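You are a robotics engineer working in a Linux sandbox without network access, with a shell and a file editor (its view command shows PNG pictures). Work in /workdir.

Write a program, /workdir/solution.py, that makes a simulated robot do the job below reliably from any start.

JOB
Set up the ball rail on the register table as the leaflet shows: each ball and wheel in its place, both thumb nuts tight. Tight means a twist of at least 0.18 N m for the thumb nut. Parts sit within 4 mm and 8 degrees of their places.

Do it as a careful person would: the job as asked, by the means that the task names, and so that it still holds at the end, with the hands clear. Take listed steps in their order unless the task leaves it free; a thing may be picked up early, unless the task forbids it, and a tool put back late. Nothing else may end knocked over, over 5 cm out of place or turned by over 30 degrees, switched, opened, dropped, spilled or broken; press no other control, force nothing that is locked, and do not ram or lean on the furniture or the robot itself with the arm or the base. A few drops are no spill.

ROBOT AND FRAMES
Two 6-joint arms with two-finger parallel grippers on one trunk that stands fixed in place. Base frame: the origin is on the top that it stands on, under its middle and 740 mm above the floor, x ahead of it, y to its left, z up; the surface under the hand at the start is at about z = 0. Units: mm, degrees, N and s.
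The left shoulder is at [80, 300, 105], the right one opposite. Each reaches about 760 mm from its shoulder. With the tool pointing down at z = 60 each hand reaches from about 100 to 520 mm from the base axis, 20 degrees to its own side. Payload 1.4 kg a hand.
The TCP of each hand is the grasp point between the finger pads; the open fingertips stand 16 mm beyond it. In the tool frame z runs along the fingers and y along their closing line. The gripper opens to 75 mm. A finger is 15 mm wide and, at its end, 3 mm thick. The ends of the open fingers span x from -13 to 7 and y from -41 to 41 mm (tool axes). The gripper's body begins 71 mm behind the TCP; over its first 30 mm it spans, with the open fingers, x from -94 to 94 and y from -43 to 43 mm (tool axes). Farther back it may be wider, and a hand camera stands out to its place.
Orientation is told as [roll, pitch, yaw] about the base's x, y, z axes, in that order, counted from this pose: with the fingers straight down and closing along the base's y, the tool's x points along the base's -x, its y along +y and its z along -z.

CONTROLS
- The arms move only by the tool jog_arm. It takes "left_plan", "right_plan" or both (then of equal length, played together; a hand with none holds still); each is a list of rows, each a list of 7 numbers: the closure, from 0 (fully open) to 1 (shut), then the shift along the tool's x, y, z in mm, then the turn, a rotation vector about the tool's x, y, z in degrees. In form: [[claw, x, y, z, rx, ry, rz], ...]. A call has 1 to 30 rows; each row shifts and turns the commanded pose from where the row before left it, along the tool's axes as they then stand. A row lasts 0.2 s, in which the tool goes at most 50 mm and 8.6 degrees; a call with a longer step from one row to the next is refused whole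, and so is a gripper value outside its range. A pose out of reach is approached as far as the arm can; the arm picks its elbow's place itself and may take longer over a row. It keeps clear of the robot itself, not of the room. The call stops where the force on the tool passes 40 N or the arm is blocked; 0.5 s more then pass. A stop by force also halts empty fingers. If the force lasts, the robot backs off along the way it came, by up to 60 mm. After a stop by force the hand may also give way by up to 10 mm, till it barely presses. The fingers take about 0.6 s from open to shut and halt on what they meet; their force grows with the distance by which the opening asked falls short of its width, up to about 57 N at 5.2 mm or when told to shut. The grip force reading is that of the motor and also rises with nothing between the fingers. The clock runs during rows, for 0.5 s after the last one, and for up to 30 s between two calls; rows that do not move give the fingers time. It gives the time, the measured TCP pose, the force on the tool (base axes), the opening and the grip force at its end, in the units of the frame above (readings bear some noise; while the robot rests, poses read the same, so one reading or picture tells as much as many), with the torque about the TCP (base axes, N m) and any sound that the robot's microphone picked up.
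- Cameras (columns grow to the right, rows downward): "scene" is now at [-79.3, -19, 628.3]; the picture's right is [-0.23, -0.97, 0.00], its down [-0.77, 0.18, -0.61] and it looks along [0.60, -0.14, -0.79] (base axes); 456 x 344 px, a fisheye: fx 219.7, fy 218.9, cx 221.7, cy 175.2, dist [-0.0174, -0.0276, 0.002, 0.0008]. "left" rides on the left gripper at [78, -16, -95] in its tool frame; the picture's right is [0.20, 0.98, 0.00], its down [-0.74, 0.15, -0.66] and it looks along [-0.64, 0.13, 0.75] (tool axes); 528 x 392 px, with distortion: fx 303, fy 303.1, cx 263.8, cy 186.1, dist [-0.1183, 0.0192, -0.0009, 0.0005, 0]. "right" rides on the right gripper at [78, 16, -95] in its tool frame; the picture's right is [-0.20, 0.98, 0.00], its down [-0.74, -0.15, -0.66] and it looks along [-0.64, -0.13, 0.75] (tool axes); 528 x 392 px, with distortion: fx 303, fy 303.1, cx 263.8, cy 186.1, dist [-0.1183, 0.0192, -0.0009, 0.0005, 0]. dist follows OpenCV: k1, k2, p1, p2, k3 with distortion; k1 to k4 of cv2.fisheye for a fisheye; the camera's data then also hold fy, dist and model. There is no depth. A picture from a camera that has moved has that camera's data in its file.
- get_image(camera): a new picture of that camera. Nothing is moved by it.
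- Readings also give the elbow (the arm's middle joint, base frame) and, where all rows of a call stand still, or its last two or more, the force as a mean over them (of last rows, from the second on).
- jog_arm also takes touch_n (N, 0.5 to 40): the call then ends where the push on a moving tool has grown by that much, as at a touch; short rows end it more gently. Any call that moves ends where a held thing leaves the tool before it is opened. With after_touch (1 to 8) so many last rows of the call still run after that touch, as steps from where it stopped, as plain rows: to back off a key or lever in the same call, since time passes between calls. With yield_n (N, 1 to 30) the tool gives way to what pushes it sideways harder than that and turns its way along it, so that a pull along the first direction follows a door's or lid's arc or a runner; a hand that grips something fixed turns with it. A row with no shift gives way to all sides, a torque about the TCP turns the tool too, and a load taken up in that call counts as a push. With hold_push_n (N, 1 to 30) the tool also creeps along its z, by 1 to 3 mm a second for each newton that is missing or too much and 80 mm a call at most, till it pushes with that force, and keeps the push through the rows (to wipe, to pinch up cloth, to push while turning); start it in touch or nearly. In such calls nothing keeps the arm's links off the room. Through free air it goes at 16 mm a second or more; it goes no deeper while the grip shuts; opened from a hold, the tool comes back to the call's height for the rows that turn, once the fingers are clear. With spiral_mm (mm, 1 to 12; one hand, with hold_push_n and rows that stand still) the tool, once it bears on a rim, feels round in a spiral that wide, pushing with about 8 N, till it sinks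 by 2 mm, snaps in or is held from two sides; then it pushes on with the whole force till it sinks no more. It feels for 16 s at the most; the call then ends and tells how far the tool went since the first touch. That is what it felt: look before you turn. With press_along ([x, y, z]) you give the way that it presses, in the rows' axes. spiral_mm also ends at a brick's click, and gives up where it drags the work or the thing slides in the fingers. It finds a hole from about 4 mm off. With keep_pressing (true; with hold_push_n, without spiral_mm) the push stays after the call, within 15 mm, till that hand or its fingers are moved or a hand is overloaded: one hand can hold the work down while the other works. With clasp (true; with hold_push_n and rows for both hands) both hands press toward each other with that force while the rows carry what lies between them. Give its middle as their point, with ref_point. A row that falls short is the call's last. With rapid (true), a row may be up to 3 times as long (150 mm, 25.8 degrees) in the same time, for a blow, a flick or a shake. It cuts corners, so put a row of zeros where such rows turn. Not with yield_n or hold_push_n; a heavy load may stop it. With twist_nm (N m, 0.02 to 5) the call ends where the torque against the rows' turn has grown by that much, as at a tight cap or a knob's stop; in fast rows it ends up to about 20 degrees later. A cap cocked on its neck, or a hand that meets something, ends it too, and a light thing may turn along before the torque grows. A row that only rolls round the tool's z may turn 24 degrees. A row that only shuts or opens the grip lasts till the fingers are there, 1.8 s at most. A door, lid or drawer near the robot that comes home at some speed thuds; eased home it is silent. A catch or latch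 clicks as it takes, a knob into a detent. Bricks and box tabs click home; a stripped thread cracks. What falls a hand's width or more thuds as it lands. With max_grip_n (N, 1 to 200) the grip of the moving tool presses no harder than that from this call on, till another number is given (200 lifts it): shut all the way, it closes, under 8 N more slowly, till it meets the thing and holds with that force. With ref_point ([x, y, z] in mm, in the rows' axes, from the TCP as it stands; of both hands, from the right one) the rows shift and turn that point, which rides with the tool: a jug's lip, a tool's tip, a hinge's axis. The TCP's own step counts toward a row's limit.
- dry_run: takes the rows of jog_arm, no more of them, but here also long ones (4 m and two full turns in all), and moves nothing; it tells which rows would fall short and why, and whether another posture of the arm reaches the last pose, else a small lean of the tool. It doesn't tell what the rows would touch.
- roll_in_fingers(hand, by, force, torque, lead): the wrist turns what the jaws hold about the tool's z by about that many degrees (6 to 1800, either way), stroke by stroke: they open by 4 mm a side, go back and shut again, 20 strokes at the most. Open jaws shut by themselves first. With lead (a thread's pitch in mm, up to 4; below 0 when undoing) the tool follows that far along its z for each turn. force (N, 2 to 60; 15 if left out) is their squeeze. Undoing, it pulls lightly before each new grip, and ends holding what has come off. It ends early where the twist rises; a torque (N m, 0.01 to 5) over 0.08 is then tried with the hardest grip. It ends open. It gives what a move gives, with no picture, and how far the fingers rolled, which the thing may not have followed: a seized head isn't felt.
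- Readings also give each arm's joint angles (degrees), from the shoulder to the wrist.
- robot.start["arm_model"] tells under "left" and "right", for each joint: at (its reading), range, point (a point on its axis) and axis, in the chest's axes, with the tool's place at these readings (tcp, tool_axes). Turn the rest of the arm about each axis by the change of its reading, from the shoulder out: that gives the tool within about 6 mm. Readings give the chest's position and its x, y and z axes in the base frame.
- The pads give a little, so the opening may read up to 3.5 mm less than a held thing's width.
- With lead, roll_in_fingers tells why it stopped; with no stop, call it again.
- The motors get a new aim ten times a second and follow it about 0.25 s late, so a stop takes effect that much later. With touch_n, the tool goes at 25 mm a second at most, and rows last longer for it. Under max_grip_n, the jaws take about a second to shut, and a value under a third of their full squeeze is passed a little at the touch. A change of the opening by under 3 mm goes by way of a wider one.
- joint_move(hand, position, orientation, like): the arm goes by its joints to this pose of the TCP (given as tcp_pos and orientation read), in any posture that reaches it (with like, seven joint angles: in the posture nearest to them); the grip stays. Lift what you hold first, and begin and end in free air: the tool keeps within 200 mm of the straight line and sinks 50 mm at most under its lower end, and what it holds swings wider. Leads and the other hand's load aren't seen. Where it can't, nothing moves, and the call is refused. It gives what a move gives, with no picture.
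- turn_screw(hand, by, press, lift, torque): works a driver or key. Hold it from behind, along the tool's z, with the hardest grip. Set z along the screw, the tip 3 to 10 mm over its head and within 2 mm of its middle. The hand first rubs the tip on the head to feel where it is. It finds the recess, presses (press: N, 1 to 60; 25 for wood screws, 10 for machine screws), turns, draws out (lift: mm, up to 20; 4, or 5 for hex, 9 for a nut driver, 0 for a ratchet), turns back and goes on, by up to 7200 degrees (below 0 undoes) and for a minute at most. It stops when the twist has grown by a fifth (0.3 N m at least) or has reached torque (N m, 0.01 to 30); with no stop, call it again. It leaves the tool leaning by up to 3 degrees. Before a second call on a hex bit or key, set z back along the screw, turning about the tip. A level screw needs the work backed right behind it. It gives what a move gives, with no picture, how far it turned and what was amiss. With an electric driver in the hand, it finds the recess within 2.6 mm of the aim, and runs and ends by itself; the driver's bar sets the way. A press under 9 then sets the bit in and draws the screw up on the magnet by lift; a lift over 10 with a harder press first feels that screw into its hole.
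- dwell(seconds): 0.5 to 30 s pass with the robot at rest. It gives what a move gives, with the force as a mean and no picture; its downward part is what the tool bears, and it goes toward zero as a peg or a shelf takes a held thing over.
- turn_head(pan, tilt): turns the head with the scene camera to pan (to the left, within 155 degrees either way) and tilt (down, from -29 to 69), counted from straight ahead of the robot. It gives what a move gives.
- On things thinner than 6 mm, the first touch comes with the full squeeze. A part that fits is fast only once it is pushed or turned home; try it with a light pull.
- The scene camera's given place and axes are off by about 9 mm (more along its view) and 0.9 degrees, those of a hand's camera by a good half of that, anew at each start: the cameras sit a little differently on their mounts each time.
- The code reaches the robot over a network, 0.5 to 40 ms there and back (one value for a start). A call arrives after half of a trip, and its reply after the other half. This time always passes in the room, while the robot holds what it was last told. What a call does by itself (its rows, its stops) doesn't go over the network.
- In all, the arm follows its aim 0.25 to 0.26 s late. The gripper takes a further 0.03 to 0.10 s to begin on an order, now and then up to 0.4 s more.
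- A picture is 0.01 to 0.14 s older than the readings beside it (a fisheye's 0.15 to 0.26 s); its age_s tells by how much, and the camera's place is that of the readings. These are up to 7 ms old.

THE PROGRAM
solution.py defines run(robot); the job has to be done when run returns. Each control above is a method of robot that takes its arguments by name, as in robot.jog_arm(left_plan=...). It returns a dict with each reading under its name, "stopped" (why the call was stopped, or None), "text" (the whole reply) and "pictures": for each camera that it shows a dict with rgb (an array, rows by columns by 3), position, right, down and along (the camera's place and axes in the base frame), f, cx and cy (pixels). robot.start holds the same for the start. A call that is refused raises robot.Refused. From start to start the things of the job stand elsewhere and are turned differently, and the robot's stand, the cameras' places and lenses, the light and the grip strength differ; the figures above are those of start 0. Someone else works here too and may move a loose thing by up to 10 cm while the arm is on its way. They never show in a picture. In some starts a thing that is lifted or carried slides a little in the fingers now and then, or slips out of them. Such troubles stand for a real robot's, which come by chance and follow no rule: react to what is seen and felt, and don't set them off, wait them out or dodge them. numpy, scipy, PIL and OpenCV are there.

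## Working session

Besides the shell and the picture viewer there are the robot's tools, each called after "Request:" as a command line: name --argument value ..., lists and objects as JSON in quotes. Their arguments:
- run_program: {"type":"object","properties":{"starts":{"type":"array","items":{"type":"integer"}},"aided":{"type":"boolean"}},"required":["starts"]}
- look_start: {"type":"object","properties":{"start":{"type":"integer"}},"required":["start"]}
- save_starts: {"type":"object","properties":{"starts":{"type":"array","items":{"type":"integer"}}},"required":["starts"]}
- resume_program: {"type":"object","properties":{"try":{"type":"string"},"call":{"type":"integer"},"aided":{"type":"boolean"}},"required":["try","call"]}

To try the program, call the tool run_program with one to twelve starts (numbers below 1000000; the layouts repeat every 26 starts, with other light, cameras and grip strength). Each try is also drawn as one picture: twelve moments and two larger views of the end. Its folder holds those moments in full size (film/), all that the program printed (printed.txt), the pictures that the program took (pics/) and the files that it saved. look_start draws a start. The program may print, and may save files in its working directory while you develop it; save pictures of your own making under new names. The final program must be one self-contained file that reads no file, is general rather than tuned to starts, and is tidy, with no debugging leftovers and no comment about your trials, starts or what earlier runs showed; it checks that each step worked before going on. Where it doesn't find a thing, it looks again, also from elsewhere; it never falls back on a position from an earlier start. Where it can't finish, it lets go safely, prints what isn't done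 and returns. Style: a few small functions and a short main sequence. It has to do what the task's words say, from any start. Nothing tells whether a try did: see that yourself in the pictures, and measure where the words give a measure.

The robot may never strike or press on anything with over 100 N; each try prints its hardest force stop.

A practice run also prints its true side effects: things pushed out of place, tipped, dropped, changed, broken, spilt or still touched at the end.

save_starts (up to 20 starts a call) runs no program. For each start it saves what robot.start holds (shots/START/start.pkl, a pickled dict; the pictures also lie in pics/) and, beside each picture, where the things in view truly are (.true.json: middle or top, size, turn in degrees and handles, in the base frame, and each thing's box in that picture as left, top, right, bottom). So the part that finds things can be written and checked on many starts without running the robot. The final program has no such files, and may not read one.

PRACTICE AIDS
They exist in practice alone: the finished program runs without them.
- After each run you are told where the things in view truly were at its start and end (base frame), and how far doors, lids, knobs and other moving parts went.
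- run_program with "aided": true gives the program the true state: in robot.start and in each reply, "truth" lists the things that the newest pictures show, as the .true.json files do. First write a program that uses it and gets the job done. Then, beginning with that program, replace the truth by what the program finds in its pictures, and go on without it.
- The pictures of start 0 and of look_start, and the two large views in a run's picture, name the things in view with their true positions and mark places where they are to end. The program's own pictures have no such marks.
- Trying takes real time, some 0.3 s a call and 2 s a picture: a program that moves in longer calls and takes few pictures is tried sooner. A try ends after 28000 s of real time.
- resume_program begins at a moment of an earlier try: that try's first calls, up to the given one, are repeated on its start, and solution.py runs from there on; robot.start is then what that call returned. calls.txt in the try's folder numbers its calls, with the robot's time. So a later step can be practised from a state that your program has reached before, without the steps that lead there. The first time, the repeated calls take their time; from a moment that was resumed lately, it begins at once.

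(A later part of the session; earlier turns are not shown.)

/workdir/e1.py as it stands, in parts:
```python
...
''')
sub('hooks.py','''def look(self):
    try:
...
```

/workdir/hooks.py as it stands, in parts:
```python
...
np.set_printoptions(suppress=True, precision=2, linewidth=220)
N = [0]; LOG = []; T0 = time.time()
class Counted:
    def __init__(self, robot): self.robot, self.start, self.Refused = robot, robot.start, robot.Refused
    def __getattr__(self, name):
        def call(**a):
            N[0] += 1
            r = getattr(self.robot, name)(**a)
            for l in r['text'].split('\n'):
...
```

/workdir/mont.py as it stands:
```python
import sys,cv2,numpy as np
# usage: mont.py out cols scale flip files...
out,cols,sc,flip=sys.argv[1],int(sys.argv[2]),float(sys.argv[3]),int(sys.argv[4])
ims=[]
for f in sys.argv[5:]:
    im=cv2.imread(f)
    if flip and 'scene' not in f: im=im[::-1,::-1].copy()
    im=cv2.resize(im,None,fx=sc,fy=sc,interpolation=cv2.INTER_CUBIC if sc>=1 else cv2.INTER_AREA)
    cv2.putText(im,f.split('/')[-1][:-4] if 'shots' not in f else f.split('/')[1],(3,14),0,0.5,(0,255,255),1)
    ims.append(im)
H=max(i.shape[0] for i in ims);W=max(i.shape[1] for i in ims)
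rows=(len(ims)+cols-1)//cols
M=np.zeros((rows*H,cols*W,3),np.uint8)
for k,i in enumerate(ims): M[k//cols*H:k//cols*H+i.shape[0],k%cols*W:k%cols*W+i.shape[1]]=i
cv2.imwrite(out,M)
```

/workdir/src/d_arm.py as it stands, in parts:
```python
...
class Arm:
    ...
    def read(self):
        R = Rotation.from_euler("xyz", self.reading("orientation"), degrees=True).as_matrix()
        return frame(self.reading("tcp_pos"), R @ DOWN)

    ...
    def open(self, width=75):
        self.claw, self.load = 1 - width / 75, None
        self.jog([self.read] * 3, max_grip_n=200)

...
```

```bash
cd /workdir && cat src/c_kin.py src/d_arm.py
```

```text
# ---------------------------------------------------------------- where the hands truly are

DOWN = np.diag([-1.0, 1.0, -1.0])
JOINTS = [0, 1, 3, 4, 5, 6]


def shifted(T, d):
    """T shifted by d[:3] and turned by d[3:] about its own origin, in the base's axes."""
    return frame(T[:3, 3] + d[:3], turn(d[3:]) @ T[:3, :3])


def offset(T, goal):
    """The shift and turn, in the base's axes, that lead from T to goal."""
    return np.r_[goal[:3, 3] - T[:3, 3], rotvec(goal[:3, :3] @ T[:3, :3].T)]


class Linkage:
    """An arm's joints, and what sightings of the table have taught about the errors of their readings.

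    The error of the tool's pose is a Gaussian process: offsets and sag of the joints and misplaced
    mounts hold everywhere, and a small rest holds only near the posture in which it was seen.
    """
    LOCAL = np.diag(np.square([0.7, 0.7, 0.7, 0.15, 0.15, 0.2]))
    PLAY = np.diag(np.square([0.3, 0.3, 0.3, 0.1, 0.1, 0.2]))

    def __init__(self, model, chest):
        self.at, self.range = np.array(model["at"])[JOINTS], np.array(model["range"])[JOINTS]
        self.points, self.axes = np.array(model["point"])[JOINTS] + chest, unit(np.array(model["axis"])[JOINTS])
        self.tool = frame(np.add(model["tcp"], chest), Rotation.from_matrix(np.transpose(model["tool_axes"])).as_matrix())
        self.base = self.points[0] * [1, 1, 0]
        self.sightings = []

    def chain(self, q):
        """The tool's pose, and a point and the axis of each joint."""
        T, points, axes = np.eye(4), [], []
        for p, a, R in zip(self.points, self.axes, turn(self.axes * (q - self.at)[:, None])):
            points.append(apply(T, p))
            axes.append(T[:3, :3] @ a)
            T = T @ frame(p - R @ p, R)
        return T @ self.tool, np.array(points), np.array(axes)

    @staticmethod
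    def swing(T, points, axes):
        """How the tool at T moves for one degree about each of these axes."""
        return np.hstack([np.radians(np.cross(axes, T[:3, 3] - points)), axes]).T

    def solve(self, goal):
        """The joint angles that read as this pose, and the room that they leave to their limits."""
        x, y, _ = goal[:3, 3] - self.base
        q = np.r_[np.degrees(np.arctan2(y, x)) * self.axes[0, 2], self.at[1:]]
        for _ in range(30):
            T, points, axes = self.chain(q)
            d = np.linalg.lstsq(self.swing(T, points, axes), offset(T, goal), rcond=1e-3)[0]
            q = q + d * min(1, 25 / np.abs(d).max(initial=1))
            if np.abs(d).max() < 0.1:
                return q, min(np.min(q - self.range[:, 0]), np.min(self.range[:, 1] - q))
        return q, -90

    def causes(self, q):
        """The tool's error for each of its lasting causes, at their usual sizes."""
        T, points, axes = self.chain(q)
        joints = self.swing(T, points, axes)
        lever = np.sum(np.cross(apply(T, -130 * Z) - points, -Z) * axes, 1) / 300
        return np.hstack([2.0 * joints, lever * joints, np.eye(6, 3) * [15, 15, 8], 0.7 * self.swing(T, self.base, np.eye(3)),
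                          block_diag(0.7 * T[:3, :3], 0.3 * T[:3, :3])])

    def error(self, q):
        """The tool's true pose less the one that is read at these joint angles, and its covariance."""
        angles = np.array([q] + [sighting[0] for sighting in self.sightings])
        causes = np.vstack([self.causes(q)] + [sighting[1] for sighting in self.sightings])
        near = np.exp(-0.5 * np.sum(((angles[:, None] - angles) / [20, 20, 20, 20, 20, 60]) ** 2, -1))
        K = causes @ causes.T + np.kron(near, self.LOCAL) + np.kron(np.eye(len(angles)), self.PLAY)
        if not self.sightings:
            return np.zeros(6), K
        information = block_diag(*[sighting[2] for sighting in self.sightings])
        gain = np.linalg.solve(np.eye(len(information)) + K[6:, 6:] @ information, K[6:, :6]).T
        return gain @ np.concatenate([sighting[3] for sighting in self.sightings]), K[:6, :6] - gain @ information @ K[6:, :6]

    def sight(self, pic, q, read, mount, anchor, pixels):
        """Fit the anchor, an outline in the base frame, to a hand's picture and learn from it; gives its share."""
        error, spread = self.error(q)
        tool = shifted(read, error)
        pivot, pic.pose = frame(tool[:3, 3]), tool @ mount
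        found = fit(pic, placed(inv(pivot), anchor), pivot, spread, pixels, pixels // 8)
        if found.share > (0.5 if pixels else 0.35):
            step = offset(tool, pivot @ inv(found.pose) @ tool)
            evidence = found.information @ (error + step) + np.linalg.solve(spread, step)
            self.sightings.append((q, self.causes(q), found.information, evidence))
            pic.pose = shifted(tool, step) @ mount
        return found.share


# ---------------------------------------------------------------- arms

class Trouble(Exception):
    """A step that did not work."""


def pointing(yaw, lean=0.0):
    """The tool's axes with its camera looking along yaw and its fingers leaning that way."""
    return turn(yaw * Z) @ turn(-lean * Y) @ DOWN


def raised(T, dz):
    return frame(dz * Z) @ T


def heading(v):
    return np.degrees(np.arctan2(v[1], v[0]))


def apart(A, B):
    """The level distance between two frames."""
    return np.linalg.norm(A[:2, 3] - B[:2, 3])


class Arm:
    """One arm with its hand and camera. Poses are true ones, as far as the table's sightings tell."""

    def __init__(self, cell, side):
        self.cell, self.side, self.sign = cell, side, 1 if side == "left" else -1
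        self.linkage = Linkage(cell.state["arm_model"][side], cell.state["chest position"])
        self.mount = inv(self.read) @ Picture(cell.state["pictures"][side]).pose
        self.home = frame((290, self.sign * 370, 115), pointing(0))
        self.claw, self.load, self.in_hand, self.origin = 0.0, None, None, None

    def reading(self, name):
        return np.array(self.cell.state[f"{self.side}_{name}"])

    @property
    def width(self):
        return float(self.reading("width"))

    @property
    def angles(self):
        return self.reading("joint angles")[JOINTS]

    @property
    def read(self):
        R = Rotation.from_euler("xyz", self.reading("orientation"), degrees=True).as_matrix()
        return frame(self.reading("tcp_pos"), R @ DOWN)

    @property
    def pose(self):
        return shifted(self.read, self.linkage.error(self.angles)[0])

    def holding(self, T):
        """The tool's pose with its load at T."""
        return T @ inv(self.in_hand)

    def polar(self, T):
        """The level distance and the bearing of T from the arm's foot."""
        way = (T[:3, 3] - self.linkage.base)[:2]
        return np.linalg.norm(way), heading(way)

    def roll(self, T):
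        """How far the camera at this pose of the tool is turned away from looking outward."""
        return (heading(-T[:, 0]) - self.polar(T)[1] + 180) % 360 - 180

    def as_read(self, goal):
        """What the readings are when the tool is truly at goal."""
        read = shifted(goal, -self.linkage.error(self.angles)[0])
        return shifted(goal, -self.linkage.error(self.linkage.solve(read)[0])[0])

    def reaches(self, *goals):
        return all(self.linkage.solve(self.as_read(goal))[1] > 2 for goal in goals)

    def clears_body(self, *goals):
        """Whether the hand keeps clear of the robot at these poses, with some room to spare."""
        inward = frame(turn(self.polar(goals[-1])[1] * Z) @ (-8 * X))
        way = [self.read] + [self.as_read(T) for T in (self.outside(goals[0]), *[inward @ goal for goal in goals])]
        return not any("fall short" in key for key in self.cell.robot.dry_run(**{self.side + "_plan": self.rows(way)}))

    def outside(self, T):
        """T, moved away from the arm's foot if it is close to it."""
        radius, bearing = self.polar(T)
        return frame(turn(bearing * Z) @ (max(0, 190 - radius) * X)) @ T

    def leaning(self, T):
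        """T, with the fingers leaning outward as far as it takes to reach it."""
        axis = turn(self.polar(T)[1] * Z) @ -Y
        for lean in range(0, 41, 4):
            if self.reaches(goal := shifted(T, np.r_[0, 0, 0, lean * axis])):
                return goal
        raise Trouble(f"the {self.side} arm cannot reach {np.round(T[:3, 3])}")

    def aloft(self, T):
        """T, raised till the hand and its load pass over all that stands on the bench."""
        points = np.vstack([hand_parts(30)[0], CAMERA] + ([apply(self.in_hand, self.load.box)] if self.load else []))
        return raised(T, max(0, self.cell.top + 10 - apply(T, points)[:, 2].min()))

    def rows(self, way):
        return [[self.claw, *map(float, step_of(inv(a) @ b))] for a, b in zip(way, way[1:])]

    def jog(self, way, **options):
        """Move through these poses, given as they read, one a row. Tells whether twist_nm stopped the move."""
        rows = self.rows([self.read, *way])
        for first in range(0, len(rows), 30):
            stopped = self.cell.call("jog_arm", **{self.side + "_plan": rows[first:first + 30]}, **options)["stopped"]
            if stopped and "twist_nm" in options and "torque" in stopped:
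                return True
            if stopped:
                raise Trouble(f"the {self.side} arm was {stopped}")
        return False

    def go(self, *goals, pace=None):
        """Move through the goals, starting and ending gently at each."""
        way, pace = [self.read], pace or (28 if self.load else 40)
        for goal in map(self.as_read, goals):
            start, leg = way[-1], offset(way[-1], goal)
            if abs(leg[5]) > 90 and abs(self.roll(shifted(start, leg / 2))) > 120:
                leg[3:] *= 1 - 360 / np.linalg.norm(leg[3:])
            shares = np.ones(int(max(np.linalg.norm(leg[:3]) / pace, np.linalg.norm(leg[3:]) / min(8, pace / 4)) + 0.95) + 1)
            shares[[0, -1]] = 0.5
            way += [shifted(start, share * leg) for share in np.cumsum(shares) / shares.sum()]
        self.jog(way[1:])

    def miss(self, goal):
        way = offset(self.pose, goal)
        return max(np.linalg.norm(way[:3]), 2 * np.linalg.norm(way[3:]))

    def settle(self, goal, within=1.5, tries=3):
        """Creep up on a goal close by, without pressing on if something is in the way."""
        for _ in range(tries):
            before = self.miss(goal)
            if before <= within:
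                return
            self.go(goal)
            if self.miss(goal) > max(2, 0.7 * before):
                return

    def move(self, goal, within=3, pace=None):
        self.go(goal, pace=pace)
        self.settle(goal, within)

    def confirm(self, goal):
        if self.miss(goal) > 6:
            raise Trouble(f"the {self.side} hand does not get to {np.round(goal[:3, 3])}")

    def travel(self, goal, *then):
        """Go to goal over the top of all that stands on the bench."""
        start, end = self.aloft(self.pose), self.aloft(goal)
        way = [self.pose]
        for T in (start, self.outside(start), self.outside(end), end):
            if np.linalg.norm(T[:3, 3] - way[-1][:3, 3]) > 4 and np.linalg.norm(T[:3, 3] - goal[:3, 3]) > 4:
                way.append(self.leaning(T))
        self.go(*way[1:], goal, *then)

    def park(self):
        if self.miss(self.home) > 15:
            self.travel(self.home)

    def open(self, width=75):
        self.claw, self.load = 1 - width / 75, None
        self.jog([self.read] * 3, max_grip_n=200)

    def grip(self, kind):
        self.claw = 1.0
        self.jog([self.read] * 5, max_grip_n=kind.squeeze)
        if abs(self.width - kind.width + 0.5) > 3:
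            raise Trouble(f"the fingers missed the {kind.name}")

    def picture(self, data, width):
        """A picture of the hand's camera in the tool's frame, less what the hand hides."""
        pic = Picture(data)
        pic.pose = self.mount
        for part in hand_parts(width):
            pic.hide(part)
        return pic

    def look(self, at_load=True):
        """A picture whose pose is checked against the table if that shows. It also updates the load's place."""
        pic = self.picture(self.cell.call("get_image", camera=self.side)["pictures"][self.side], self.width)
        if self.load and at_load:
            found = measure_held(pic, self.load, self.in_hand)
            if found.share < 0.25 or abs(self.width - self.load.width) > 4:
                raise Trouble(f"the {self.load.name} is not where it was in the fingers")
            self.in_hand = found.pose
        if self.load:
            pic.hide(apply(self.in_hand, self.load.box))
        pic.pose = self.pose @ self.mount
        self.cell.hide_robot(pic, [arm for arm in self.cell.arms if arm is not self])
        if len(seen_edges(pic, self.cell.anchor, np.eye(4))[0]) > 90:
            self.linkage.sight(pic, self.angles, self.read, self.mount, self.cell.anchor, 0)
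        return pic

    def look_at(self, T):
        """A picture of the place T, with the open hand well above it."""
        radius, bearing = self.polar(T)
        bearing = np.clip(bearing, -85, 85)
        yaw = bearing - self.sign * (90 if radius < 170 else 0)
        self.cell.make_way(self)
        self.claw = 0.0
        self.travel(frame(self.linkage.base + turn(bearing * Z) @ (np.clip(radius - 20, 180, 320), 0, 100), pointing(yaw)))
        return self.look()

    def calibrate(self, views):
        """Learn the camera's mount from the fingers and the arm's errors from the table, seen from these poses."""
        shots, self.linkage.sightings = [], []
        for view in views:
            self.travel(self.leaning(view))
            shots.append((self.cell.call("get_image", camera=self.side)["pictures"][self.side], self.angles, self.read))
        pic = Picture({**shots[0][0], "rgb": np.mean([shot[0]["rgb"] for shot in shots], 0)})
        pic.pose = self.mount
        fits = [fit(pic, finger_outline(75), frame(nearer * unit(self.mount[:3, 3])), [5, 5, 5, 0.4, 0.4, 0.4], 44)
                for nearer in (-12, -6, 0, 6, 12)]
        fingers = max(fits, key=lambda found: found.share)
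        if fingers.share < 0.7:
            raise Trouble(f"the {self.side} camera does not show its fingers clearly")
        self.mount = inv(fingers.pose) @ self.mount
        for pixels in (64, 16):
            for data, angles, read in shots:
                self.linkage.sightings = [sighting for sighting in self.linkage.sightings if sighting[0] is not angles]
                self.linkage.sight(self.picture(data, 75), angles, read, self.mount, self.cell.anchor, pixels)
        if len(self.linkage.sightings) < len(views) - 1:
            raise Trouble(f"the {self.side} camera does not find the register table")


class Cell:
    """The robot, the table and what has been put on it."""

    def __init__(self, robot):
        self.robot, self.state = robot, dict(robot.start)
        self.arms = [Arm(self, "left"), Arm(self, "right")]
        self.table = self.anchor = self.view = None
        self.top, self.filled, self.troubled = STUD_TOP, [], False

    def call(self, name, **arguments):
        reply = getattr(self.robot, name)(**arguments)
        self.state.update(reply)
        return reply

    def hide_robot(self, pic, arms):
        """Leave the robot's trunk and feet and these arms out of the picture."""
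        pic.hide(corners((-55, -55, 0), (55, 55, 60)))
        for arm in self.arms:
            pic.hide(arm.linkage.base + corners((-40, -105, 0), (40, 105, 5)))
        for arm in arms:
            tool, joints, _ = arm.linkage.chain(arm.angles)
            for a, b in zip([arm.linkage.base, *joints[1:]], joints[1:]):
                pic.hide(np.vstack([end + corners([-25] * 3, [25] * 3) for end in (a, b)]), 1)
            pic.hide(apply(tool, corners((-40, -70, -140), (30, 70, 16))), 1)

    def overview(self):
        """A new picture of the head's camera."""
        self.view = Picture(self.call("get_image", camera="scene")["pictures"]["scene"])
        self.hide_robot(self.view, self.arms)
        return self.view

    def seat(self, y, z, yaw=90):
        """A frame on the line of the studs."""
        return self.table @ frame((0, y, z), turn(yaw * Z))

    def arm_for(self, T, liked=None):
        """The liked arm if T is well within its reach, else the nearer one."""
        return liked if liked and liked.polar(T)[0] < 480 else min(self.arms, key=lambda arm: arm.polar(T)[0])

    def make_way(self, arm):
        for other in self.arms:
            if other is not arm:
                other.park()
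```

```bash
cd /workdir && cat src/e_steps.py src/f_main.py
```

```text
# ---------------------------------------------------------------- finding things

def on_table(cell, points, rim=0):
    x, y, _ = np.moveaxis(apply(inv(cell.table), points), -1, 0)
    return (abs(x + 5) < 52 + rim) & (abs(y) < 207 + rim)


def candidates(cell, pic, kind, count, near=None):
    """The likeliest places of such a thing in the picture, other than in its seat; of like ones, the left first."""
    found = []
    for score, T in spots(pic, kind, np.arange(-90, 90, 3) if kind in BARS else [heading(cell.table[:, 1])], cell.table):
        x, y, _ = apply(inv(cell.table), T[:3, 3])
        score = min(score, 0.7) + np.clip(y, 0, 250) / 2500
        score -= 0.3 * on_table(cell, T[:3, 3]) + max(0, cell.arm_for(T).polar(T)[0] - 400) / 300
        if -320 < x < 340 and abs(y) < 470 and not any(apart(T, seat) < 16 for seat in cell.filled):
            found.append((score - (0 if near is None else apart(T, near) / 500), T))
    return [T for _, T in sorted(found, key=lambda spot: -spot[0])[:count]]


def grounded(cell, pic, kind, T):
    """T, slid along the line of sight to the height of what the thing lies on."""
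    height = kind.rest
    if kind in BALLS:
        uv = pic.project(circle(T[:3, 3] - 7 * Z, 15)[0])
        u, v = np.round(uv[pic.shows(uv)]).astype(int).T
        height = kind.rest if pic.shade("wood")[v, u].sum() > 0.3 * len(u) else 11
    if on_table(cell, T[:3, 3]):
        height = TABLE_TOP + (11 if kind in BALLS else kind.rest)
    sight = T[:3, 3] - pic.pose[:3, 3]
    return frame(sight * (height - T[2, 3]) / sight[2]) @ T


def convincing(pic, kind, found, share):
    """Whether the fit is that good and lies on the thing's colour, which a gleam can take from a nut."""
    plain = kind in BARS + BALLS or kind is NUT and found.share > 0.62
    return found.share > share and (plain or coloured(pic, kind, found.pose) > 0.4)


def examine(arm, kind, guess):
    """Look at a place; gives the picture and the pose of such a thing there, if there is one."""
    pic = arm.look_at(guess)
    for T in candidates(arm.cell, pic, kind, 3, guess):
        found = measure(pic, kind, grounded(arm.cell, pic, kind, T), 30 if kind in BARS else 12)
        if convincing(pic, kind, found, 0.5):
            return pic, found.pose
    return pic, None


def glimpses(cell):
    """Pictures of the bench from ever other places, each with how many of its candidates are worth a look."""
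    yield cell.view, 1
    cell.make_way(None)
    yield cell.overview(), 3
    for bearing in (-20, 20, 55, 85):
        for arm in cell.arms:
            for radius in (200, 340) if bearing < 80 else (200,):
                yield arm.look_at(frame(arm.linkage.base + turn(-arm.sign * bearing * Z) @ (radius * X))), 1
    cell.make_way(None)
    yield cell.overview(), 5


def find(cell, kind, liked=None):
    """The arm that has found a thing of this kind, its picture, and the thing's pose."""
    for view, count in glimpses(cell):
        for guess in candidates(cell, view, kind, count):
            arm = cell.arm_for(guess, liked)
            pic, T = examine(arm, kind, guess)
            if T is not None and cell.arm_for(T, arm) is not arm:
                arm = cell.arm_for(T)
                pic, T = examine(arm, kind, T)
            view.hide(apply(guess, kind.box), 1)
            if T is not None:
                return arm, pic, T
    raise Trouble(f"no {kind.name} is to be seen")


def holes(kind):
    return [STUD_SPAN * X, -STUD_SPAN * X] if kind in BARS else [0 * X]


def in_place(pic, kind, seat):
    """Whether the picture shows such a thing in the seat."""
    found = measure(pic, kind, seat, 8, (0.5, 0.5, 4, 1, 1, 0.1) if kind is NUT else None)
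    miss = np.linalg.norm(apply(found.pose, holes(kind)) - apply(seat, holes(kind)), axis=1).max()
    return convincing(pic, kind, found, 0.4) and miss < (7 if kind in BARS + BALLS else 3.5)


# ---------------------------------------------------------------- picking up and setting down

def heights(cell, pic):
    """How high things may stand on each cell of the bench's grid; large ones behind the table rise like the leaflet."""
    ground = np.dstack([np.ones(BENCH.shape[:2]), np.zeros(BENCH.shape[:2])])
    for view in (cell.view, pic):
        layers, shown = from_above(view, np.dstack([view.shade("bench"), view.shade("wood")]), 15)
        ground[shown] = layers[shown]
    x = apply(inv(cell.table), BENCH)[..., 0]
    taken = cv2.morphologyEx(np.uint8(ground.sum(-1) < 0.4), cv2.MORPH_OPEN, np.ones((4, 4)))
    large = cv2.morphologyEx(cv2.morphologyEx(taken, cv2.MORPH_CLOSE, np.ones((7, 7))) * (x > 110), cv2.MORPH_OPEN, np.ones((41, 41)))
    height = np.where(taken, 16 + 1.5 * CELL * cv2.distanceTransform(taken, cv2.DIST_L2, 3), 8 * ground[..., 1])
    height = np.maximum(height, 2.2 * CELL * np.cumsum(cv2.dilate(large, np.ones((15, 11))), 0))
    height = np.where(on_table(cell, BENCH, 8), np.where(abs(x) < 20, 40, np.where(x > 35, 18, 12)), height)
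    return cv2.dilate(np.float32(height), np.ones((3, 3)))


def crowding(height, tool, *widths):
    """How deep the hand at this pose would reach into things, opened to these widths."""
    points = np.vstack([(part[:, None] + np.linspace(0, 1, 8)[:, None, None, None] * (part - part[:, None])).reshape(-1, 3)
                        for width in widths for part in hand_parts(width)] + [CAMERA])
    points = apply(tool, points)
    i, j = np.clip(np.round((points - BENCH[0, 0])[:, :2] / CELL).astype(int), 0, np.array(height.shape) - 1).T
    return np.max(height[i, j] + 4 - points[:, 2], initial=0)


def grip_pose(kind, T, R):
    return frame(apply(T, kind.hold[0] * Z), R) @ frame(-kind.hold[1] * Z)


def grips(arm, kind, T):
    """The tool's axes with which the thing can be gripped, each with how little it is liked."""
    radius, bearing = arm.polar(T)
    leans, rolls = (-20, -30) if radius < 125 else (0, 10, 20, 30, -15, -30), range(-90, 91, 15)
    if kind in BARS + WHEELS:
        return [(abs(lean), T[:3, :3] @ pointing(0, lean)) for lean in leans]
    if kind is NUT:
        return [(abs(lean) + abs(roll) / 30, pointing(bearing + roll, lean)) for roll in rolls for lean in leans]
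    return [(abs(lean) / 2 + abs(roll) / 30, pointing(bearing, lean) @ turn(roll * Z)) for roll in rolls for lean in leans]


def choose_grip(arm, pic, kind, T, goals):
    """The tool's pose for the best grip that the arm reaches, and with which it brings the thing to the goals."""
    pic.hide(apply(T, kind.box), 5)
    arm.cell.view.hide(apply(T, kind.box), 2)
    height = heights(arm.cell, pic)
    tools = [(dislike, grip_pose(kind, T, R)) for dislike, R in grips(arm, kind, T)]
    weight = 0 if kind in BARS + WHEELS else 5
    for _, tool in sorted(tools, key=lambda grip: grip[0] + weight * crowding(height, grip[1], kind.width, kind.width + 14)):
        hover, later = tool @ frame(-35 * Z), [goal @ inv(T) @ tool for goal in goals]
        if arm.reaches(tool, hover, raised(tool, 52 if kind in BARS else 24), *later) and arm.clears_body(hover, tool):
            return tool
    raise Trouble(f"the {arm.side} hand cannot grip the {kind.name}")


def pick(arm, pic, kind, T, goals=()):
    """Pick up the thing at T, as seen in that picture."""
    if abs(arm.roll(T @ frame(R=DOWN))) > 90:
        T = T @ frame(R=turn(180 * Z))
    tool = choose_grip(arm, pic, kind, T, goals)
    if kind not in BARS + WHEELS:
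        T = frame(T[:3, 3], turn((heading(tool[:, 1]) - 90) * Z))
    arm.claw = 1 - kind.width / 75
    arm.travel(tool @ frame(-35 * Z))
    arm.open(kind.width + 14)
    found = measure(arm.look(), kind, T, 10)
    if found.share < 0.4 or apart(found.pose, T) > 10:
        raise Trouble(f"the {kind.name} has been moved")
    tool = found.pose @ inv(T) @ tool
    arm.move(tool @ frame(-20 * Z), 2, pace=14)
    arm.move(tool, 1.5, pace=10)
    arm.confirm(tool)
    arm.grip(kind)
    arm.load, arm.origin, arm.in_hand = kind, found.pose, inv(arm.pose) @ found.pose
    arm.in_hand[1, 3] = 0
    arm.move(raised(arm.pose, 24), 5, pace=14)


def fetch(cell, kind):
    """Find such a thing and pick it up; gives the arm that holds it."""
    arm, pic, T = find(cell, kind)
    pick(arm, pic, kind, T)
    return arm


def beside_table(arm, T):
    """Where a bar stands that is being turned beside the table, on its way from or to T."""
    x, share = (15, 0.65) if on_table(arm.cell, T[:3, 3], 20) else (45, 1)
    return frame(apply(arm.cell.table, (x, arm.sign * 355, BAR_PASS)), turn(share * heading(T[:, 0]) * Z))


def carry(arm, goal):
    """Bring the load above the goal. A bar is turned beside the table, where there is room for it."""
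    cell, here = arm.cell, arm.pose @ arm.in_hand
    if arm.load not in BARS:
        return arm.travel(arm.leaning(arm.aloft(arm.holding(goal))))
    start, end = (frame([*T[:2, 3], BAR_PASS if on_table(cell, T[:3, 3], 20) else 52], turn(heading(T[:, 0]) * Z)) for T in (here, goal))
    arm.move(arm.holding(start), 5, pace=20)
    if apart(start, end) > 30:
        for T in (beside_table(arm, start), beside_table(arm, end), end):
            arm.look()
            arm.go(arm.holding(T))


def let_go(arm):
    """Open the fingers a little and draw them back."""
    arm.open(min(75, arm.width + 11))
    arm.move(arm.leaning(arm.pose @ frame(-35 * Z)), 6, pace=25)


def set_down(arm, T):
    carry(arm, T)
    arm.look()
    arm.move(arm.holding(raised(T, 15)), 2, pace=14)
    arm.move(arm.holding(raised(T, -1)), 2, pace=5)
    let_go(arm)


def wiggle(arm, radius):
    """Circle ever wider, up to radius, and come back to the middle."""
    n = int(6 * radius) + 6
    k = np.arange(1, n + 1)
    size = np.minimum(np.minimum(k / (n - 4), 1), (n - k) / 2)
    arm.jog([shifted(arm.read, s * np.array([radius * np.cos(a), radius * np.sin(a), 0, 0, 0, np.sin(0.6 * a)])) for a, s in zip(k, size)])


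def lower(arm, seat, rim):
    """Lower the load into its seat, feeling the way past what may catch it rim above that."""
    def lack():
        return apply(inv(seat) @ arm.pose @ arm.in_hand, holes(arm.load))[:, 2].max()

    over = raised(seat, rim + 4)
    for radius in (2.5, 3.5, 5, 5):
        arm.move(arm.holding(over), 2, pace=12)
        arm.look(at_load=arm.load not in WHEELS)
        arm.settle(arm.holding(over), 1.0, 4)
        arm.confirm(arm.holding(over))
        arm.go(arm.holding(raised(seat, max(rim - 10, -4))), pace=4)
        if lack() > rim - 3.3:
            wiggle(arm, radius)
        if lack() <= rim - 3.3:
            return arm.go(raised(arm.pose, -lack() - 2), pace=5)
    raise Trouble(f"the {arm.load.name} does not go into its place")


def aim_round(arm, seat):
    """Choose the most upright lean, along the rail, at which the tool brings a ball or a wheel to the seat."""
    for lean in range(0, 31, 5):
        arm.in_hand[:3, :3] = (seat[:3, :3] @ pointing(0, lean)).T @ seat[:3, :3]
        if arm.reaches(arm.holding(seat), arm.holding(raised(seat, 20))):
            return
    raise Trouble(f"the {arm.side} hand cannot bring the {arm.load.name} to its place")


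def free_spot(cell, pic):
    """A place on the bench in front of the table with room around it, which both hands reach."""
    height = heights(cell, pic)
    places = [cell.table @ frame((x, y, 0)) for x in (-105, -130) for y in (10, -10, 30, -35, 55)]
    return min(places, key=lambda T: np.sum(height[np.linalg.norm(BENCH - T[:3, 3], axis=-1) < 42] > 10))


def facing(arm, T):
    """T, turned so that the hand that holds a nut reaches it, looking outward if it can."""
    for roll in (0, 45, -45, 90, -90):
        seat = frame(T[:3, 3], turn((arm.polar(T)[1] + roll) * Z))
        if arm.reaches(arm.holding(seat), arm.holding(raised(seat, 40))):
            return seat
    raise Trouble(f"the {arm.side} hand cannot bring the thumb nut to {np.round(T[:3, 3])}")


# ---------------------------------------------------------------- the steps

def find_table(cell):
    """Find the table from the head, and tie both hands' readings to it."""
    cell.call("turn_head", pan=0, tilt=62)
    found = spots(cell.overview(), TABLE, np.arange(60, 121, 2))
    if not found:
        raise Trouble("the register table is not to be seen")
    cell.table = found[0][1] @ frame((0, -5, 0), turn(-90 * Z))
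    cell.anchor = placed(cell.table, TABLE.outline)
    views = [((-45, 150, 115), 0), ((-35, 70, 90), 45), ((0, 0, 85), 90), ((-10, 160, 95), 80)]
    for arm in cell.arms:
        arm.calibrate([cell.table @ frame((x, arm.sign * y, z), pointing(-arm.sign * yaw)) for (x, y, z), yaw in views])
        arm.park()
    cell.overview()


def inward(arm, seat):
    """The seat, turned end for end if need be, so that the hand that reaches it looks toward the other arm."""
    return seat @ frame(R=turn((90 + arm.sign * 90) * Z))


def put_bar(cell, kind, seats):
    arm, pic, T = find(cell, kind)
    seat = inward(arm, seats[0])
    pick(arm, pic, kind, T, [raised(seat, BAR_PASS + 5 - seat[2, 3])])
    carry(arm, seat)
    lower(arm, seat, STUD_TOP - seat[2, 3])
    let_go(arm)
    return arm, seat


def put_ball(cell, kind, seats):
    arm = fetch(cell, kind)
    seat = raised(inward(arm, min(seats, key=lambda seat: arm.polar(seat)[0])), 10)
    aim_round(arm, seat)
    arm.travel(frame(cell.table[:3, :3] @ (-45, 0, 18)) @ arm.holding(seat), arm.holding(raised(seat, 18)))
    arm.look()
    arm.move(arm.holding(raised(seat, 10)), 2, pace=10)
    arm.move(arm.holding(seat), 2.5, pace=8)
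    arm.confirm(arm.holding(seat))
    let_go(arm)
    return arm, seat


def put_nut(cell, kind, seats):
    arm = cell.arm_for(seats[0])
    holder, pic, T = find(cell, kind, arm)
    pick(holder, pic, kind, T)
    if holder is not arm:
        spot = free_spot(cell, pic)
        set_down(holder, facing(holder, spot))
        pic, T = examine(arm, kind, spot)
        if T is None:
            raise Trouble("the thumb nut is not where it was set down")
        pick(arm, pic, kind, T)
    seat = facing(arm, seats[0])
    carry(arm, seat)
    lower(arm, seat, STUD_TOP - THREAD_TOP)
    let_go(arm)
    return arm, seat


def put_wheel(cell, kind, seats):
    arm = fetch(cell, kind)
    seat = inward(arm, seats[0])
    aim_round(arm, seat)
    carry(arm, seat)
    arm.look()
    arm.move(arm.leaning(arm.holding(raised(seat, 33))), 1.5, pace=14)
    lower(arm, seat, 9.5)
    let_go(arm)
    return arm, seat


def place(cell, put, kind, seats):
    """Put a thing of this kind into each of the seats, and see that it sits there."""
    def empty():
        return [seat for seat in seats if not any(np.allclose(seat, other) for other in cell.filled)]

    def check(arm, spot):
        pic = arm.look_at(spot)
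        cell.filled += [seat for seat in empty() if in_place(pic, kind, seat)]

    for seat in empty() if cell.troubled else ():
        check(cell.arm_for(seat), seat)
    while count := len(empty()):
        check(*put(cell, kind, empty()))
        if len(empty()) == count:
            raise Trouble(f"the {kind.name} is not in its place")


def lay_bar(cell, kind, height):
    seat = cell.seat(0, height)
    place(cell, put_bar, kind, [seat])
    cell.filled.pop()
    parts = [placed(cell.table, table_outline(False)), placed(cell.seat(0, RAIL_SEAT), rail_outline(kind is KEEPER))]
    cell.anchor = np.concatenate(parts + ([placed(seat, KEEPER.outline)] if kind is KEEPER else []))


def drop_balls(cell, kind, pockets):
    place(cell, put_ball, kind, [cell.seat((4 - pocket) * POCKET_PITCH, TABLE_TOP + 11) for pocket in pockets])


def start_nut(cell, side):
    place(cell, put_nut, NUT, [cell.seat(side * STUD_SPAN, THREAD_TOP)])
    cell.top = THREAD_TOP + 26


def set_wheel(cell, kind, side):
    place(cell, put_wheel, kind, [cell.seat(side * FORK_SPAN, TABLE_TOP + 22)])


def around_nut(arm, seat, rolls):
    """The tool's poses, as they read, with the fingers around the nut on that seat."""
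    bearing = arm.polar(seat)[1]
    return [arm.as_read(grip_pose(NUT, raised(seat, 2), pointing(bearing + roll))) for roll in rolls]


def cinch(arm, friction):
    """Turn on in small steps; tells whether the twist has reached 0.38 N m beyond the wrist's friction."""
    while arm.roll(arm.pose) > -115:
        arm.jog([arm.read @ frame(R=turn(4 * Z))])
        if arm.reading("moment")[2] > friction + 0.38:
            return True
    return False


def tighten_nut(cell, side):
    """Screw the nut down stroke by stroke till it is tight."""
    seat = cell.seat(side * STUD_SPAN, NUT_SEAT)
    arm = cell.arm_for(seat)
    start = grip_pose(NUT, raised(seat, 3), pointing(arm.polar(seat)[1] + 112))
    cell.make_way(arm)
    arm.travel(raised(start, 25))
    arm.look()
    arm.open(46)
    arm.move(start, 1.5, pace=10)
    frictions = [0.08]
    for _ in range(18):
        arm.grip(NUT)
        if not arm.jog(around_nut(arm, seat, np.linspace(104, -88, 25)), twist_nm=0.17):
            frictions.append(arm.reading("moment")[2])
        elif cinch(arm, max(0.05, np.median(frictions))):
            let_go(arm)
            if not in_place(arm.look_at(seat), NUT, seat):
                raise Trouble("the thumb nut has stuck above the keeper bar")
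            return
        arm.open(46)
        roll = arm.roll(arm.pose)
        arm.jog(around_nut(arm, seat, np.linspace(roll, 112, int((112 - roll) / 20) + 2)), rapid=True)
        arm.settle(start, 2)
    raise Trouble("the thumb nut does not get tight")


# ---------------------------------------------------------------- the job

STEPS = [("find the register table", find_table),
         ("ball rail on the studs", lay_bar, RAIL, RAIL_SEAT),
         ("steel balls in pockets 1 and 2", drop_balls, STEEL_BALL, (1, 2)),
         ("glass balls in pockets 3 and 4", drop_balls, GLASS_BALL, (3, 4)),
         ("plastic balls in pockets 5 to 7", drop_balls, PLASTIC_BALL, (5, 6, 7)),
         ("keeper bar on the studs", lay_bar, KEEPER, KEEPER_SEAT),
         ("left thumb nut on its stud", start_nut, 1),
         ("left thumb nut tight", tighten_nut, 1),
         ("right thumb nut on its stud", start_nut, -1),
         ("right thumb nut tight", tighten_nut, -1),
         ("rubber wheel in the left fork", set_wheel, RUBBER_WHEEL, 1),
         ("brush wheel in the right fork", set_wheel, BRUSH_WHEEL, -1)]


def clear_hands(cell):
    """Put back what the hands still hold, and park them."""
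    for arm in sorted(cell.arms, key=lambda arm: -arm.miss(arm.home)):
        if arm.load and arm.width > arm.load.width - 5:
            set_down(arm, arm.origin)
        elif arm.width < 70:
            let_go(arm)
        arm.open()
        arm.park()


def attempt(cell, step, *arguments):
    """Do a step, starting it afresh with free hands if it goes wrong; tells whether it got done."""
    cell.troubled = False
    for _ in range(6):
        try:
            if cell.troubled:
                clear_hands(cell)
                cell.overview()
            step(cell, *arguments)
            return True
        except (Trouble, cell.robot.Refused) as trouble:
            print("Trouble:", trouble)
            cell.troubled = True
    return False


def run(robot):
    cell = Cell(robot)
    to_do = list(STEPS)
    while to_do and attempt(cell, *to_do[0][1:]):
        to_do.pop(0)
    attempt(cell, clear_hands)
    print("Not done: " + "; ".join(step[0] for step in to_do) if to_do else "The ball rail is set up.")
```

```bash
cd /workdir && cat anom.py && python3 - <<'E'
s=open('hooks.py').read()
s=s.replace("N = [0]; LOG = []; T0 = time.time()\n","""N = [0]; LOG = []; T0 = time.time()
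import builtins
def print(*a, file=None):
    if file is not None: return builtins.print(*a, file=file)
    with open('log.txt', 'a') as f: builtins.print(*a, file=f)
    if str(a[0]).startswith(('Trouble', 'Not done', 'The ball', 'FAILED')): builtins.print(f'[{N[0]}]', *a)
""")
open('hooks.py','w').write(s)
E
grep -n "calibrate\|Trouble\|listcomp" runs/027_start8/printed.txt | head -40; ls runs/027_start8 | head -50
```

```text
import sys,re,glob,os
for r in sorted(glob.glob(sys.argv[1])):
    out=[]; f=r+'/log.txt' if os.path.exists(r+'/log.txt') else r+'/printed.txt'
    for l in open(f):
        l=l.strip()
        m=re.match(r'\[(\d+)\] (fit|ball) (held|look|pick)_(\w+) .*share (\S+) step \[(.*)\]',l)
        if m:
            v=[float(x) for x in m[6].split()]
            if max(map(abs,v[:3]))>(5.5 if m[3]=='pick' else 3.2) or (len(v)>3 and max(map(abs,v[3:]))>3.5) or float(m[5])<.38: out.append(l)
        elif 'Trouble' in l or ('!' in l and 'torque grew' not in l) or 'Not done' in l: out.append(l[:200])
        elif 'wiggle' in l: out.append(l.split(',')[0])
        elif 'cinch' in l: out.append(l)
    print('==',r[5:],' | '.join(x for x in out if 'wiggle' in x))
    for x in out:
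        if 'wiggle' not in x: print('    ',x)
1:   [10] fit calibrate n=170 share 0.94 step [ 1.07 -1.59 -9.81  0.08 -0.02  0.1 ]
2:   [10] fit calibrate n=170 share 0.94 step [-2.68 -0.82 -5.22  0.08 -0.01  0.1 ]
3:   [10] fit calibrate n=170 share 0.94 step [-6.44 -0.03 -0.62  0.08 -0.02  0.11]
4:   [10] fit calibrate n=170 share 0.94 step [-10.19   0.74   3.98   0.08  -0.01   0.11]
5:   [10] fit calibrate n=170 share 0.49 step [-6.1   3.57 -2.69 -0.24 -0.07  0.19]
14:   [19] fit calibrate n=170 share 0.38 step [ 9.29  8.47  3.96 -0.14 -0.19  0.33]
15:   [19] fit calibrate n=170 share 0.38 step [ 5.79  7.58  8.29 -0.2  -0.1   0.3 ]
16:   [19] fit calibrate n=170 share 0.40 step [ 8.06 -8.54  3.1   0.41  0.18 -0.43]
17:   [19] fit calibrate n=170 share 0.45 step [ 6.86 -7.03  3.2   0.33  0.4  -0.32]
18:   [19] fit calibrate n=170 share 0.54 step [ 7.35 -3.56 -0.29  0.13  0.39 -0.01]
19:Trouble: the right camera does not show its fingers clearly
20:   [33] fit calibrate n=170 share 0.94 step [ 7.89 -1.51 -8.86  0.01 -0.02  0.04]
21:   [33] fit calibrate n=170 share 0.94 step [ 3.94 -0.74 -4.43  0.01 -0.02  0.04]
22:   [33] fit calibrate n=170 share 0.94 step [-0.01  0.02  0.02  0.02 -0.02  0.04]
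23:   [33] fit calibrate n=170 share 0.94 step [-3.95  0.79  4.45  0.02 -0.02  0.05]
24:   [33] fit calibrate n=170 share 0.94 step [-7.9   1.56  8.89  0.02 -0.02  0.05]
33:   [42] fit calibrate n=170 share 0.38 step [  8.8  -12.94   6.41   0.41   0.26  -0.4 ]
34:   [42] fit calibrate n=170 share 0.38 step [ 6.99  7.19  6.53 -0.3  -0.12  0.34]
35:   [42] fit calibrate n=170 share 0.40 step [ 7.59 -8.96  3.86  0.36  0.15 -0.47]
36:   [42] fit calibrate n=170 share 0.45 step [ 6.74 -7.14  3.38  0.34  0.34 -0.35]
37:   [42] fit calibrate n=170 share 0.59 step [ 9.59 -0.28 -4.   -0.02 -0.24  0.3 ]
38:Trouble: the right camera does not show its fingers clearly
39:   [56] fit calibrate n=170 share 0.94 step [ 7.91 -1.55 -8.91 -0.   -0.   -0.01]
40:   [56] fit calibrate n=170 share 0.94 step [ 3.96 -0.78 -4.47  0.   -0.   -0.  ]
41:   [56] fit calibrate n=170 share 0.94 step [ 0.02 -0.01 -0.03  0.01 -0.01 -0.01]
42:   [56] fit calibrate n=170 share 0.94 step [-3.92  0.77  4.4   0.01 -0.01  0.  ]
43:   [56] fit calibrate n=170 share 0.94 step [-7.87  1.54  8.84  0.01 -0.01  0.  ]
52:   [65] fit calibrate n=170 share 0.36 step [ 7.    9.16  7.98 -0.13 -0.1   0.2 ]
53:   [65] fit calibrate n=170 share 0.37 step [ 6.29  7.4   7.4  -0.18 -0.14  0.33]
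54:   [65] fit calibrate n=170 share 0.40 step [ 6.31  5.29  5.5  -0.18 -0.13  0.33]
55:   [65] fit calibrate n=170 share 0.43 step [ 6.45 -7.33  3.71  0.32  0.31 -0.28]
56:   [65] fit calibrate n=170 share 0.54 step [ 6.71 -4.14  0.75  0.12  0.45  0.06]
57:Trouble: the right camera does not show its fingers clearly
58:   [79] fit calibrate n=170 share 0.94 step [ 7.88 -1.55 -8.86  0.   -0.01 -0.01]
59:   [79] fit calibrate n=170 share 0.94 step [ 3.94 -0.78 -4.43  0.01 -0.   -0.01]
60:   [79] fit calibrate n=170 share 0.94 step [-0.01 -0.01  0.02  0.01 -0.   -0.01]
61:   [79] fit calibrate n=170 share 0.94 step [-3.95  0.77  4.45  0.01 -0.01 -0.  ]
62:   [79] fit calibrate n=170 share 0.94 step [-7.9   1.54  8.9   0.01 -0.    0.  ]
71:   [88] fit calibrate n=170 share 0.39 step [  7.87 -13.84   8.21   0.48   0.26  -0.42]
72:   [88] fit calibrate n=170 share 0.37 step [  8.5  -10.65   4.58   0.38   0.2   -0.42]
calls.txt
cp_1.pkl
cp_10.pkl
cp_11.pkl
cp_2.pkl
cp_3.pkl
cp_4.pkl
cp_5.pkl
cp_6.pkl
cp_7.pkl
cp_8.pkl
cp_9.pkl
f010_001_calibrate.jpg
f010_002_calibrate.jpg
f010_003_calibrate.jpg
f010_004_calibrate.jpg
f010_005_calibrate.jpg
f010_006_sight.jpg
f010_007_sight.jpg
f010_008_sight.jpg
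f010_009_sight.jpg
f010_010_sight.jpg
f010_011_sight.jpg
f010_012_sight.jpg
f010_013_sight.jpg
f019_014_calibrate.jpg
f019_015_calibrate.jpg
f019_016_calibrate.jpg
f019_017_calibrate.jpg
f019_018_calibrate.jpg
f033_019_calibrate.jpg
f033_020_calibrate.jpg
f033_021_calibrate.jpg
f033_022_calibrate.jpg
f033_023_calibrate.jpg
f033_024_sight.jpg
f033_025_sight.jpg
f033_026_sight.jpg
f033_027_sight.jpg
f033_028_sight.jpg
f033_029_sight.jpg
f033_030_sight.jpg
f033_031_sight.jpg
f042_032_calibrate.jpg
f042_033_calibrate.jpg
f042_034_calibrate.jpg
f042_035_calibrate.jpg
f042_036_calibrate.jpg
f056_037_calibrate.jpg
f056_038_calibrate.jpg
```

```bash
cd /workdir && cat t8.py; cat dl.py; cat t3.py | head -30; cat t1.py | head -30
```

```text
exec(open('t1.py').read().split("if __name__")[0]); exec(open('t3.py').read().split("if __name__")[0])
rng=np.random.default_rng(1)
def mean_pic(r,side):
    fs=sorted(glob.glob(f'runs/{r}/pics/*_{side}.png'))[1:5]
    pics=[load_pic(f[:-4]) for f in fs]; p=pics[0]; p.rgb=np.mean([q.rgb for q in pics],0); return p
def cal(pic,ks):
    return max((fit(pic, finger_outline(75), frame(k*unit(pic.pose[:3,3])), [5,5,5,.4,.4,.4], 32) for k in ks), key=lambda f:f.share)
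cell=load_cp('runs/026_start15/cp_1.pkl'); p=mean_pic('026_start15','left'); p.pose=cell.arms[0].mount
for ks in((0,),(-8,0,8)):
    f=cal(p,ks); print(ks,f.share,step_of(f.pose))
for r in ('026_start14','026_start19','024_start3'):
    cell=load_cp(f'runs/{r}/cp_1.pkl')
    for arm in cell.arms:
        p=mean_pic(r,arm.side); res={(0,):[],(-8,0,8):[]}
        for i in range(25):
            d=np.r_[rng.normal(0,6,3),rng.normal(0,.4,3)]
            p.pose=nudge(d)@arm.mount
            for ks in res:
                f=cal(p,ks); res[ks].append(f.share)
        print(r,arm.side,{k:(int(np.sum(np.array(v)<.85)),np.sort(v)[:4]) for k,v in res.items()})
import pickle,glob,cv2,numpy as np,sys
exec(''.join(open(f).read() for f in sorted(glob.glob('/workdir/src/*.py'))))
np.set_printoptions(suppress=True,precision=2,linewidth=220)
def load_look(f):
    d=pickle.load(open(f,'rb')); data={**d['data'],'rgb':cv2.imdecode(d['data']['rgb'],1)}
    pic=Picture(data); pic.pose=d['mount']
    for part in hand_parts(d['width']): pic.hide(part)
    pic.pose=d['pose'] if d['pose'] is not None else d['tool']@d['mount']
    return pic,d
def show(pic,g=.75): return (255*(np.clip(pic.rgb,0,255)/255)**g).astype(np.uint8)[...,::-1].copy()
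exec(open('dl.py').read())
import json
def load_pic(base):
    d=json.load(open(base+'.json')); d['rgb']=cv2.imread(base+'.png')[...,::-1]; d.setdefault('fy',d['f']); return Picture(d)
if __name__=='__main__':
    ims=[]
    for name,c,yaw in (('025',(542,-62),-91),('087',(593,-65),-86)):
        pic=load_pic(f'runs/024_start11/pics/{name}_scene')
        im=cv2.resize(show(pic),None,fx=4,fy=4,interpolation=cv2.INTER_CUBIC)
        T=frame((*c,0),turn((yaw+90)*Z))
        for x,z,col in ((-96,0,(0,0,255)),(0,265,(255,0,0)),(40,265,(0,255,0)),(96,265,(0,255,255))):
            for q in pic.project(apply(T,[(x,y,z) for y in np.linspace(-210,210,15)])): cv2.circle(im,tuple(int(v) for v in (q+.5)*4),3,col,-1)
        ims.append(im[100:700,550:1400])
    cv2.imwrite('v/a.png',np.hstack(ims))
exec(open('dl.py').read())
import sys
def load_cp(path):
    d=pickle.load(open(path,'rb')); cell=Cell.__new__(Cell); cell.view=Picture.__new__(Picture); cell.view.__dict__.update(d['view']); cell.state=d['state']; cell.__dict__.update(d['cell']); cell.arms=[]
    kinds={k.name:k for k in globals().values() if isinstance(k,Kind)}
    for a in d['arms']:
        arm=Arm.__new__(Arm); arm.cell=cell; arm.linkage=Linkage(cell.state['arm_model'][a['side']],cell.state['chest position'])
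        arm.linkage.sightings=a.pop('sightings'); arm.__dict__.update(a); arm.load=kinds.get(a['load']); cell.arms.append(arm)
    return cell
if __name__=='__main__':
  for r in ('023_start0','023_start2'):
    for k in (1,8):
        cell=load_cp(f'runs/{r}/cp_{k}.pkl')
        for kind in (NUT,RUBBER_WHEEL,BRUSH_WHEEL,STEEL_BALL,GLASS_BALL,PLASTIC_BALL):
            print(r,k,kind.name,[(round(float(s),2),*T[:2,3].astype(int).tolist()) for s,T in spots(cell.view,kind,[heading(cell.table[:,1])],cell.table)[:9]])
        im=show(cell.view); im[cell.view.hidden>0]//=2
        cv2.imwrite(f'v/o_{r}_{k}.png',im)
```

```bash
cd /workdir && sed -n 72,100p runs/027_start8/printed.txt; python3 mont.py v/a.png 2 1 0 runs/027_start8/f019_016_calibrate.jpg runs/027_start8/f019_018_calibrate.jpg runs/027_start8/f042_036_calibrate.jpg $(ls runs/027_start8/f111*calibrate.jpg | tail -1)
```

```text
   [88] fit calibrate n=170 share 0.37 step [  8.5  -10.65   4.58   0.38   0.2   -0.42]
   [88] fit calibrate n=170 share 0.40 step [ 7.52 -9.06  4.09  0.41  0.14 -0.48]
   [88] fit calibrate n=170 share 0.46 step [ 7.11 -6.8   2.74  0.33  0.39 -0.31]
   [88] fit calibrate n=170 share 0.50 step [ 5.94 -5.08  2.56  0.24  0.39 -0.19]
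Trouble: the right camera does not show its fingers clearly
   [102] fit calibrate n=170 share 0.94 step [ 7.89 -1.55 -8.88 -0.01  0.   -0.01]
   [102] fit calibrate n=170 share 0.94 step [ 3.95 -0.77 -4.45 -0.    0.    0.  ]
   [102] fit calibrate n=170 share 0.94 step [-0.   -0.01 -0.   -0.    0.   -0.  ]
   [102] fit calibrate n=170 share 0.94 step [-3.94  0.77  4.43  0.    0.    0.01]
   [102] fit calibrate n=170 share 0.94 step [-7.89  1.54  8.87  0.    0.    0.01]
   [102] fit sight n=892 share 0.95 step [  8.21 -20.44   2.79  -4.38   0.88  -0.5 ]
   [102] fit sight n=892 share 0.94 step [ 0.64 -1.11  0.12 -0.19  0.08 -0.18]
   [102] fit sight n=892 share 0.95 step [ 0.54  0.56  1.36  0.15 -0.38  0.03]
   [102] fit sight n=892 share 0.95 step [ 0.22  0.26  0.47 -0.07 -0.13  0.22]
   [102] fit sight n=892 share 0.95 step [-0.01  0.78 -0.16  0.14  0.09 -0.01]
   [102] fit sight n=892 share 0.94 step [-0.2  -0.95 -0.75 -0.18  0.21 -0.18]
   [102] fit sight n=892 share 0.95 step [ 0.33  0.38  1.49  0.1  -0.22 -0.04]
   [102] fit sight n=892 share 0.95 step [ 0.21  0.23  0.47 -0.07 -0.12  0.21]
   [111] fit calibrate n=170 share 0.35 step [ 6.66  9.34  8.57 -0.16 -0.15  0.27]
   [111] fit calibrate n=170 share 0.39 step [ 6.25  7.46  7.55 -0.21 -0.14  0.39]
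   [111] fit calibrate n=170 share 0.42 step [ 6.89 -9.86  5.75  0.48  0.27 -0.63]
   [111] fit calibrate n=170 share 0.48 step [ 5.63 -8.45  5.99  0.52  0.34 -0.59]
   [111] fit calibrate n=170 share 0.94 step [10.23 -0.53 -5.62  0.37 -0.    0.24]
   [111] fit sight n=892 share 0.93 step [ 14.33 -11.98  -0.28   1.2    2.28  -3.19]
   [111] fit sight n=892 share 0.92 step [-2.63  0.52 -0.11 -0.04 -0.12  0.2 ]
   [111] fit sight n=892 share 0.92 step [-0.87 -0.3   2.48  0.01  0.32  0.05]
   [111] fit sight n=892 share 0.91 step [ 0.8  -0.68 -0.03 -0.04 -0.08 -0.23]
   [111] fit sight n=892 share 0.93 step [-0.16 -0.24  0.02  0.07 -0.04 -0.09]
   [111] fit sight n=892 share 0.92 step [-0.07  0.5  -0.21 -0.03  0.05  0.18]
```

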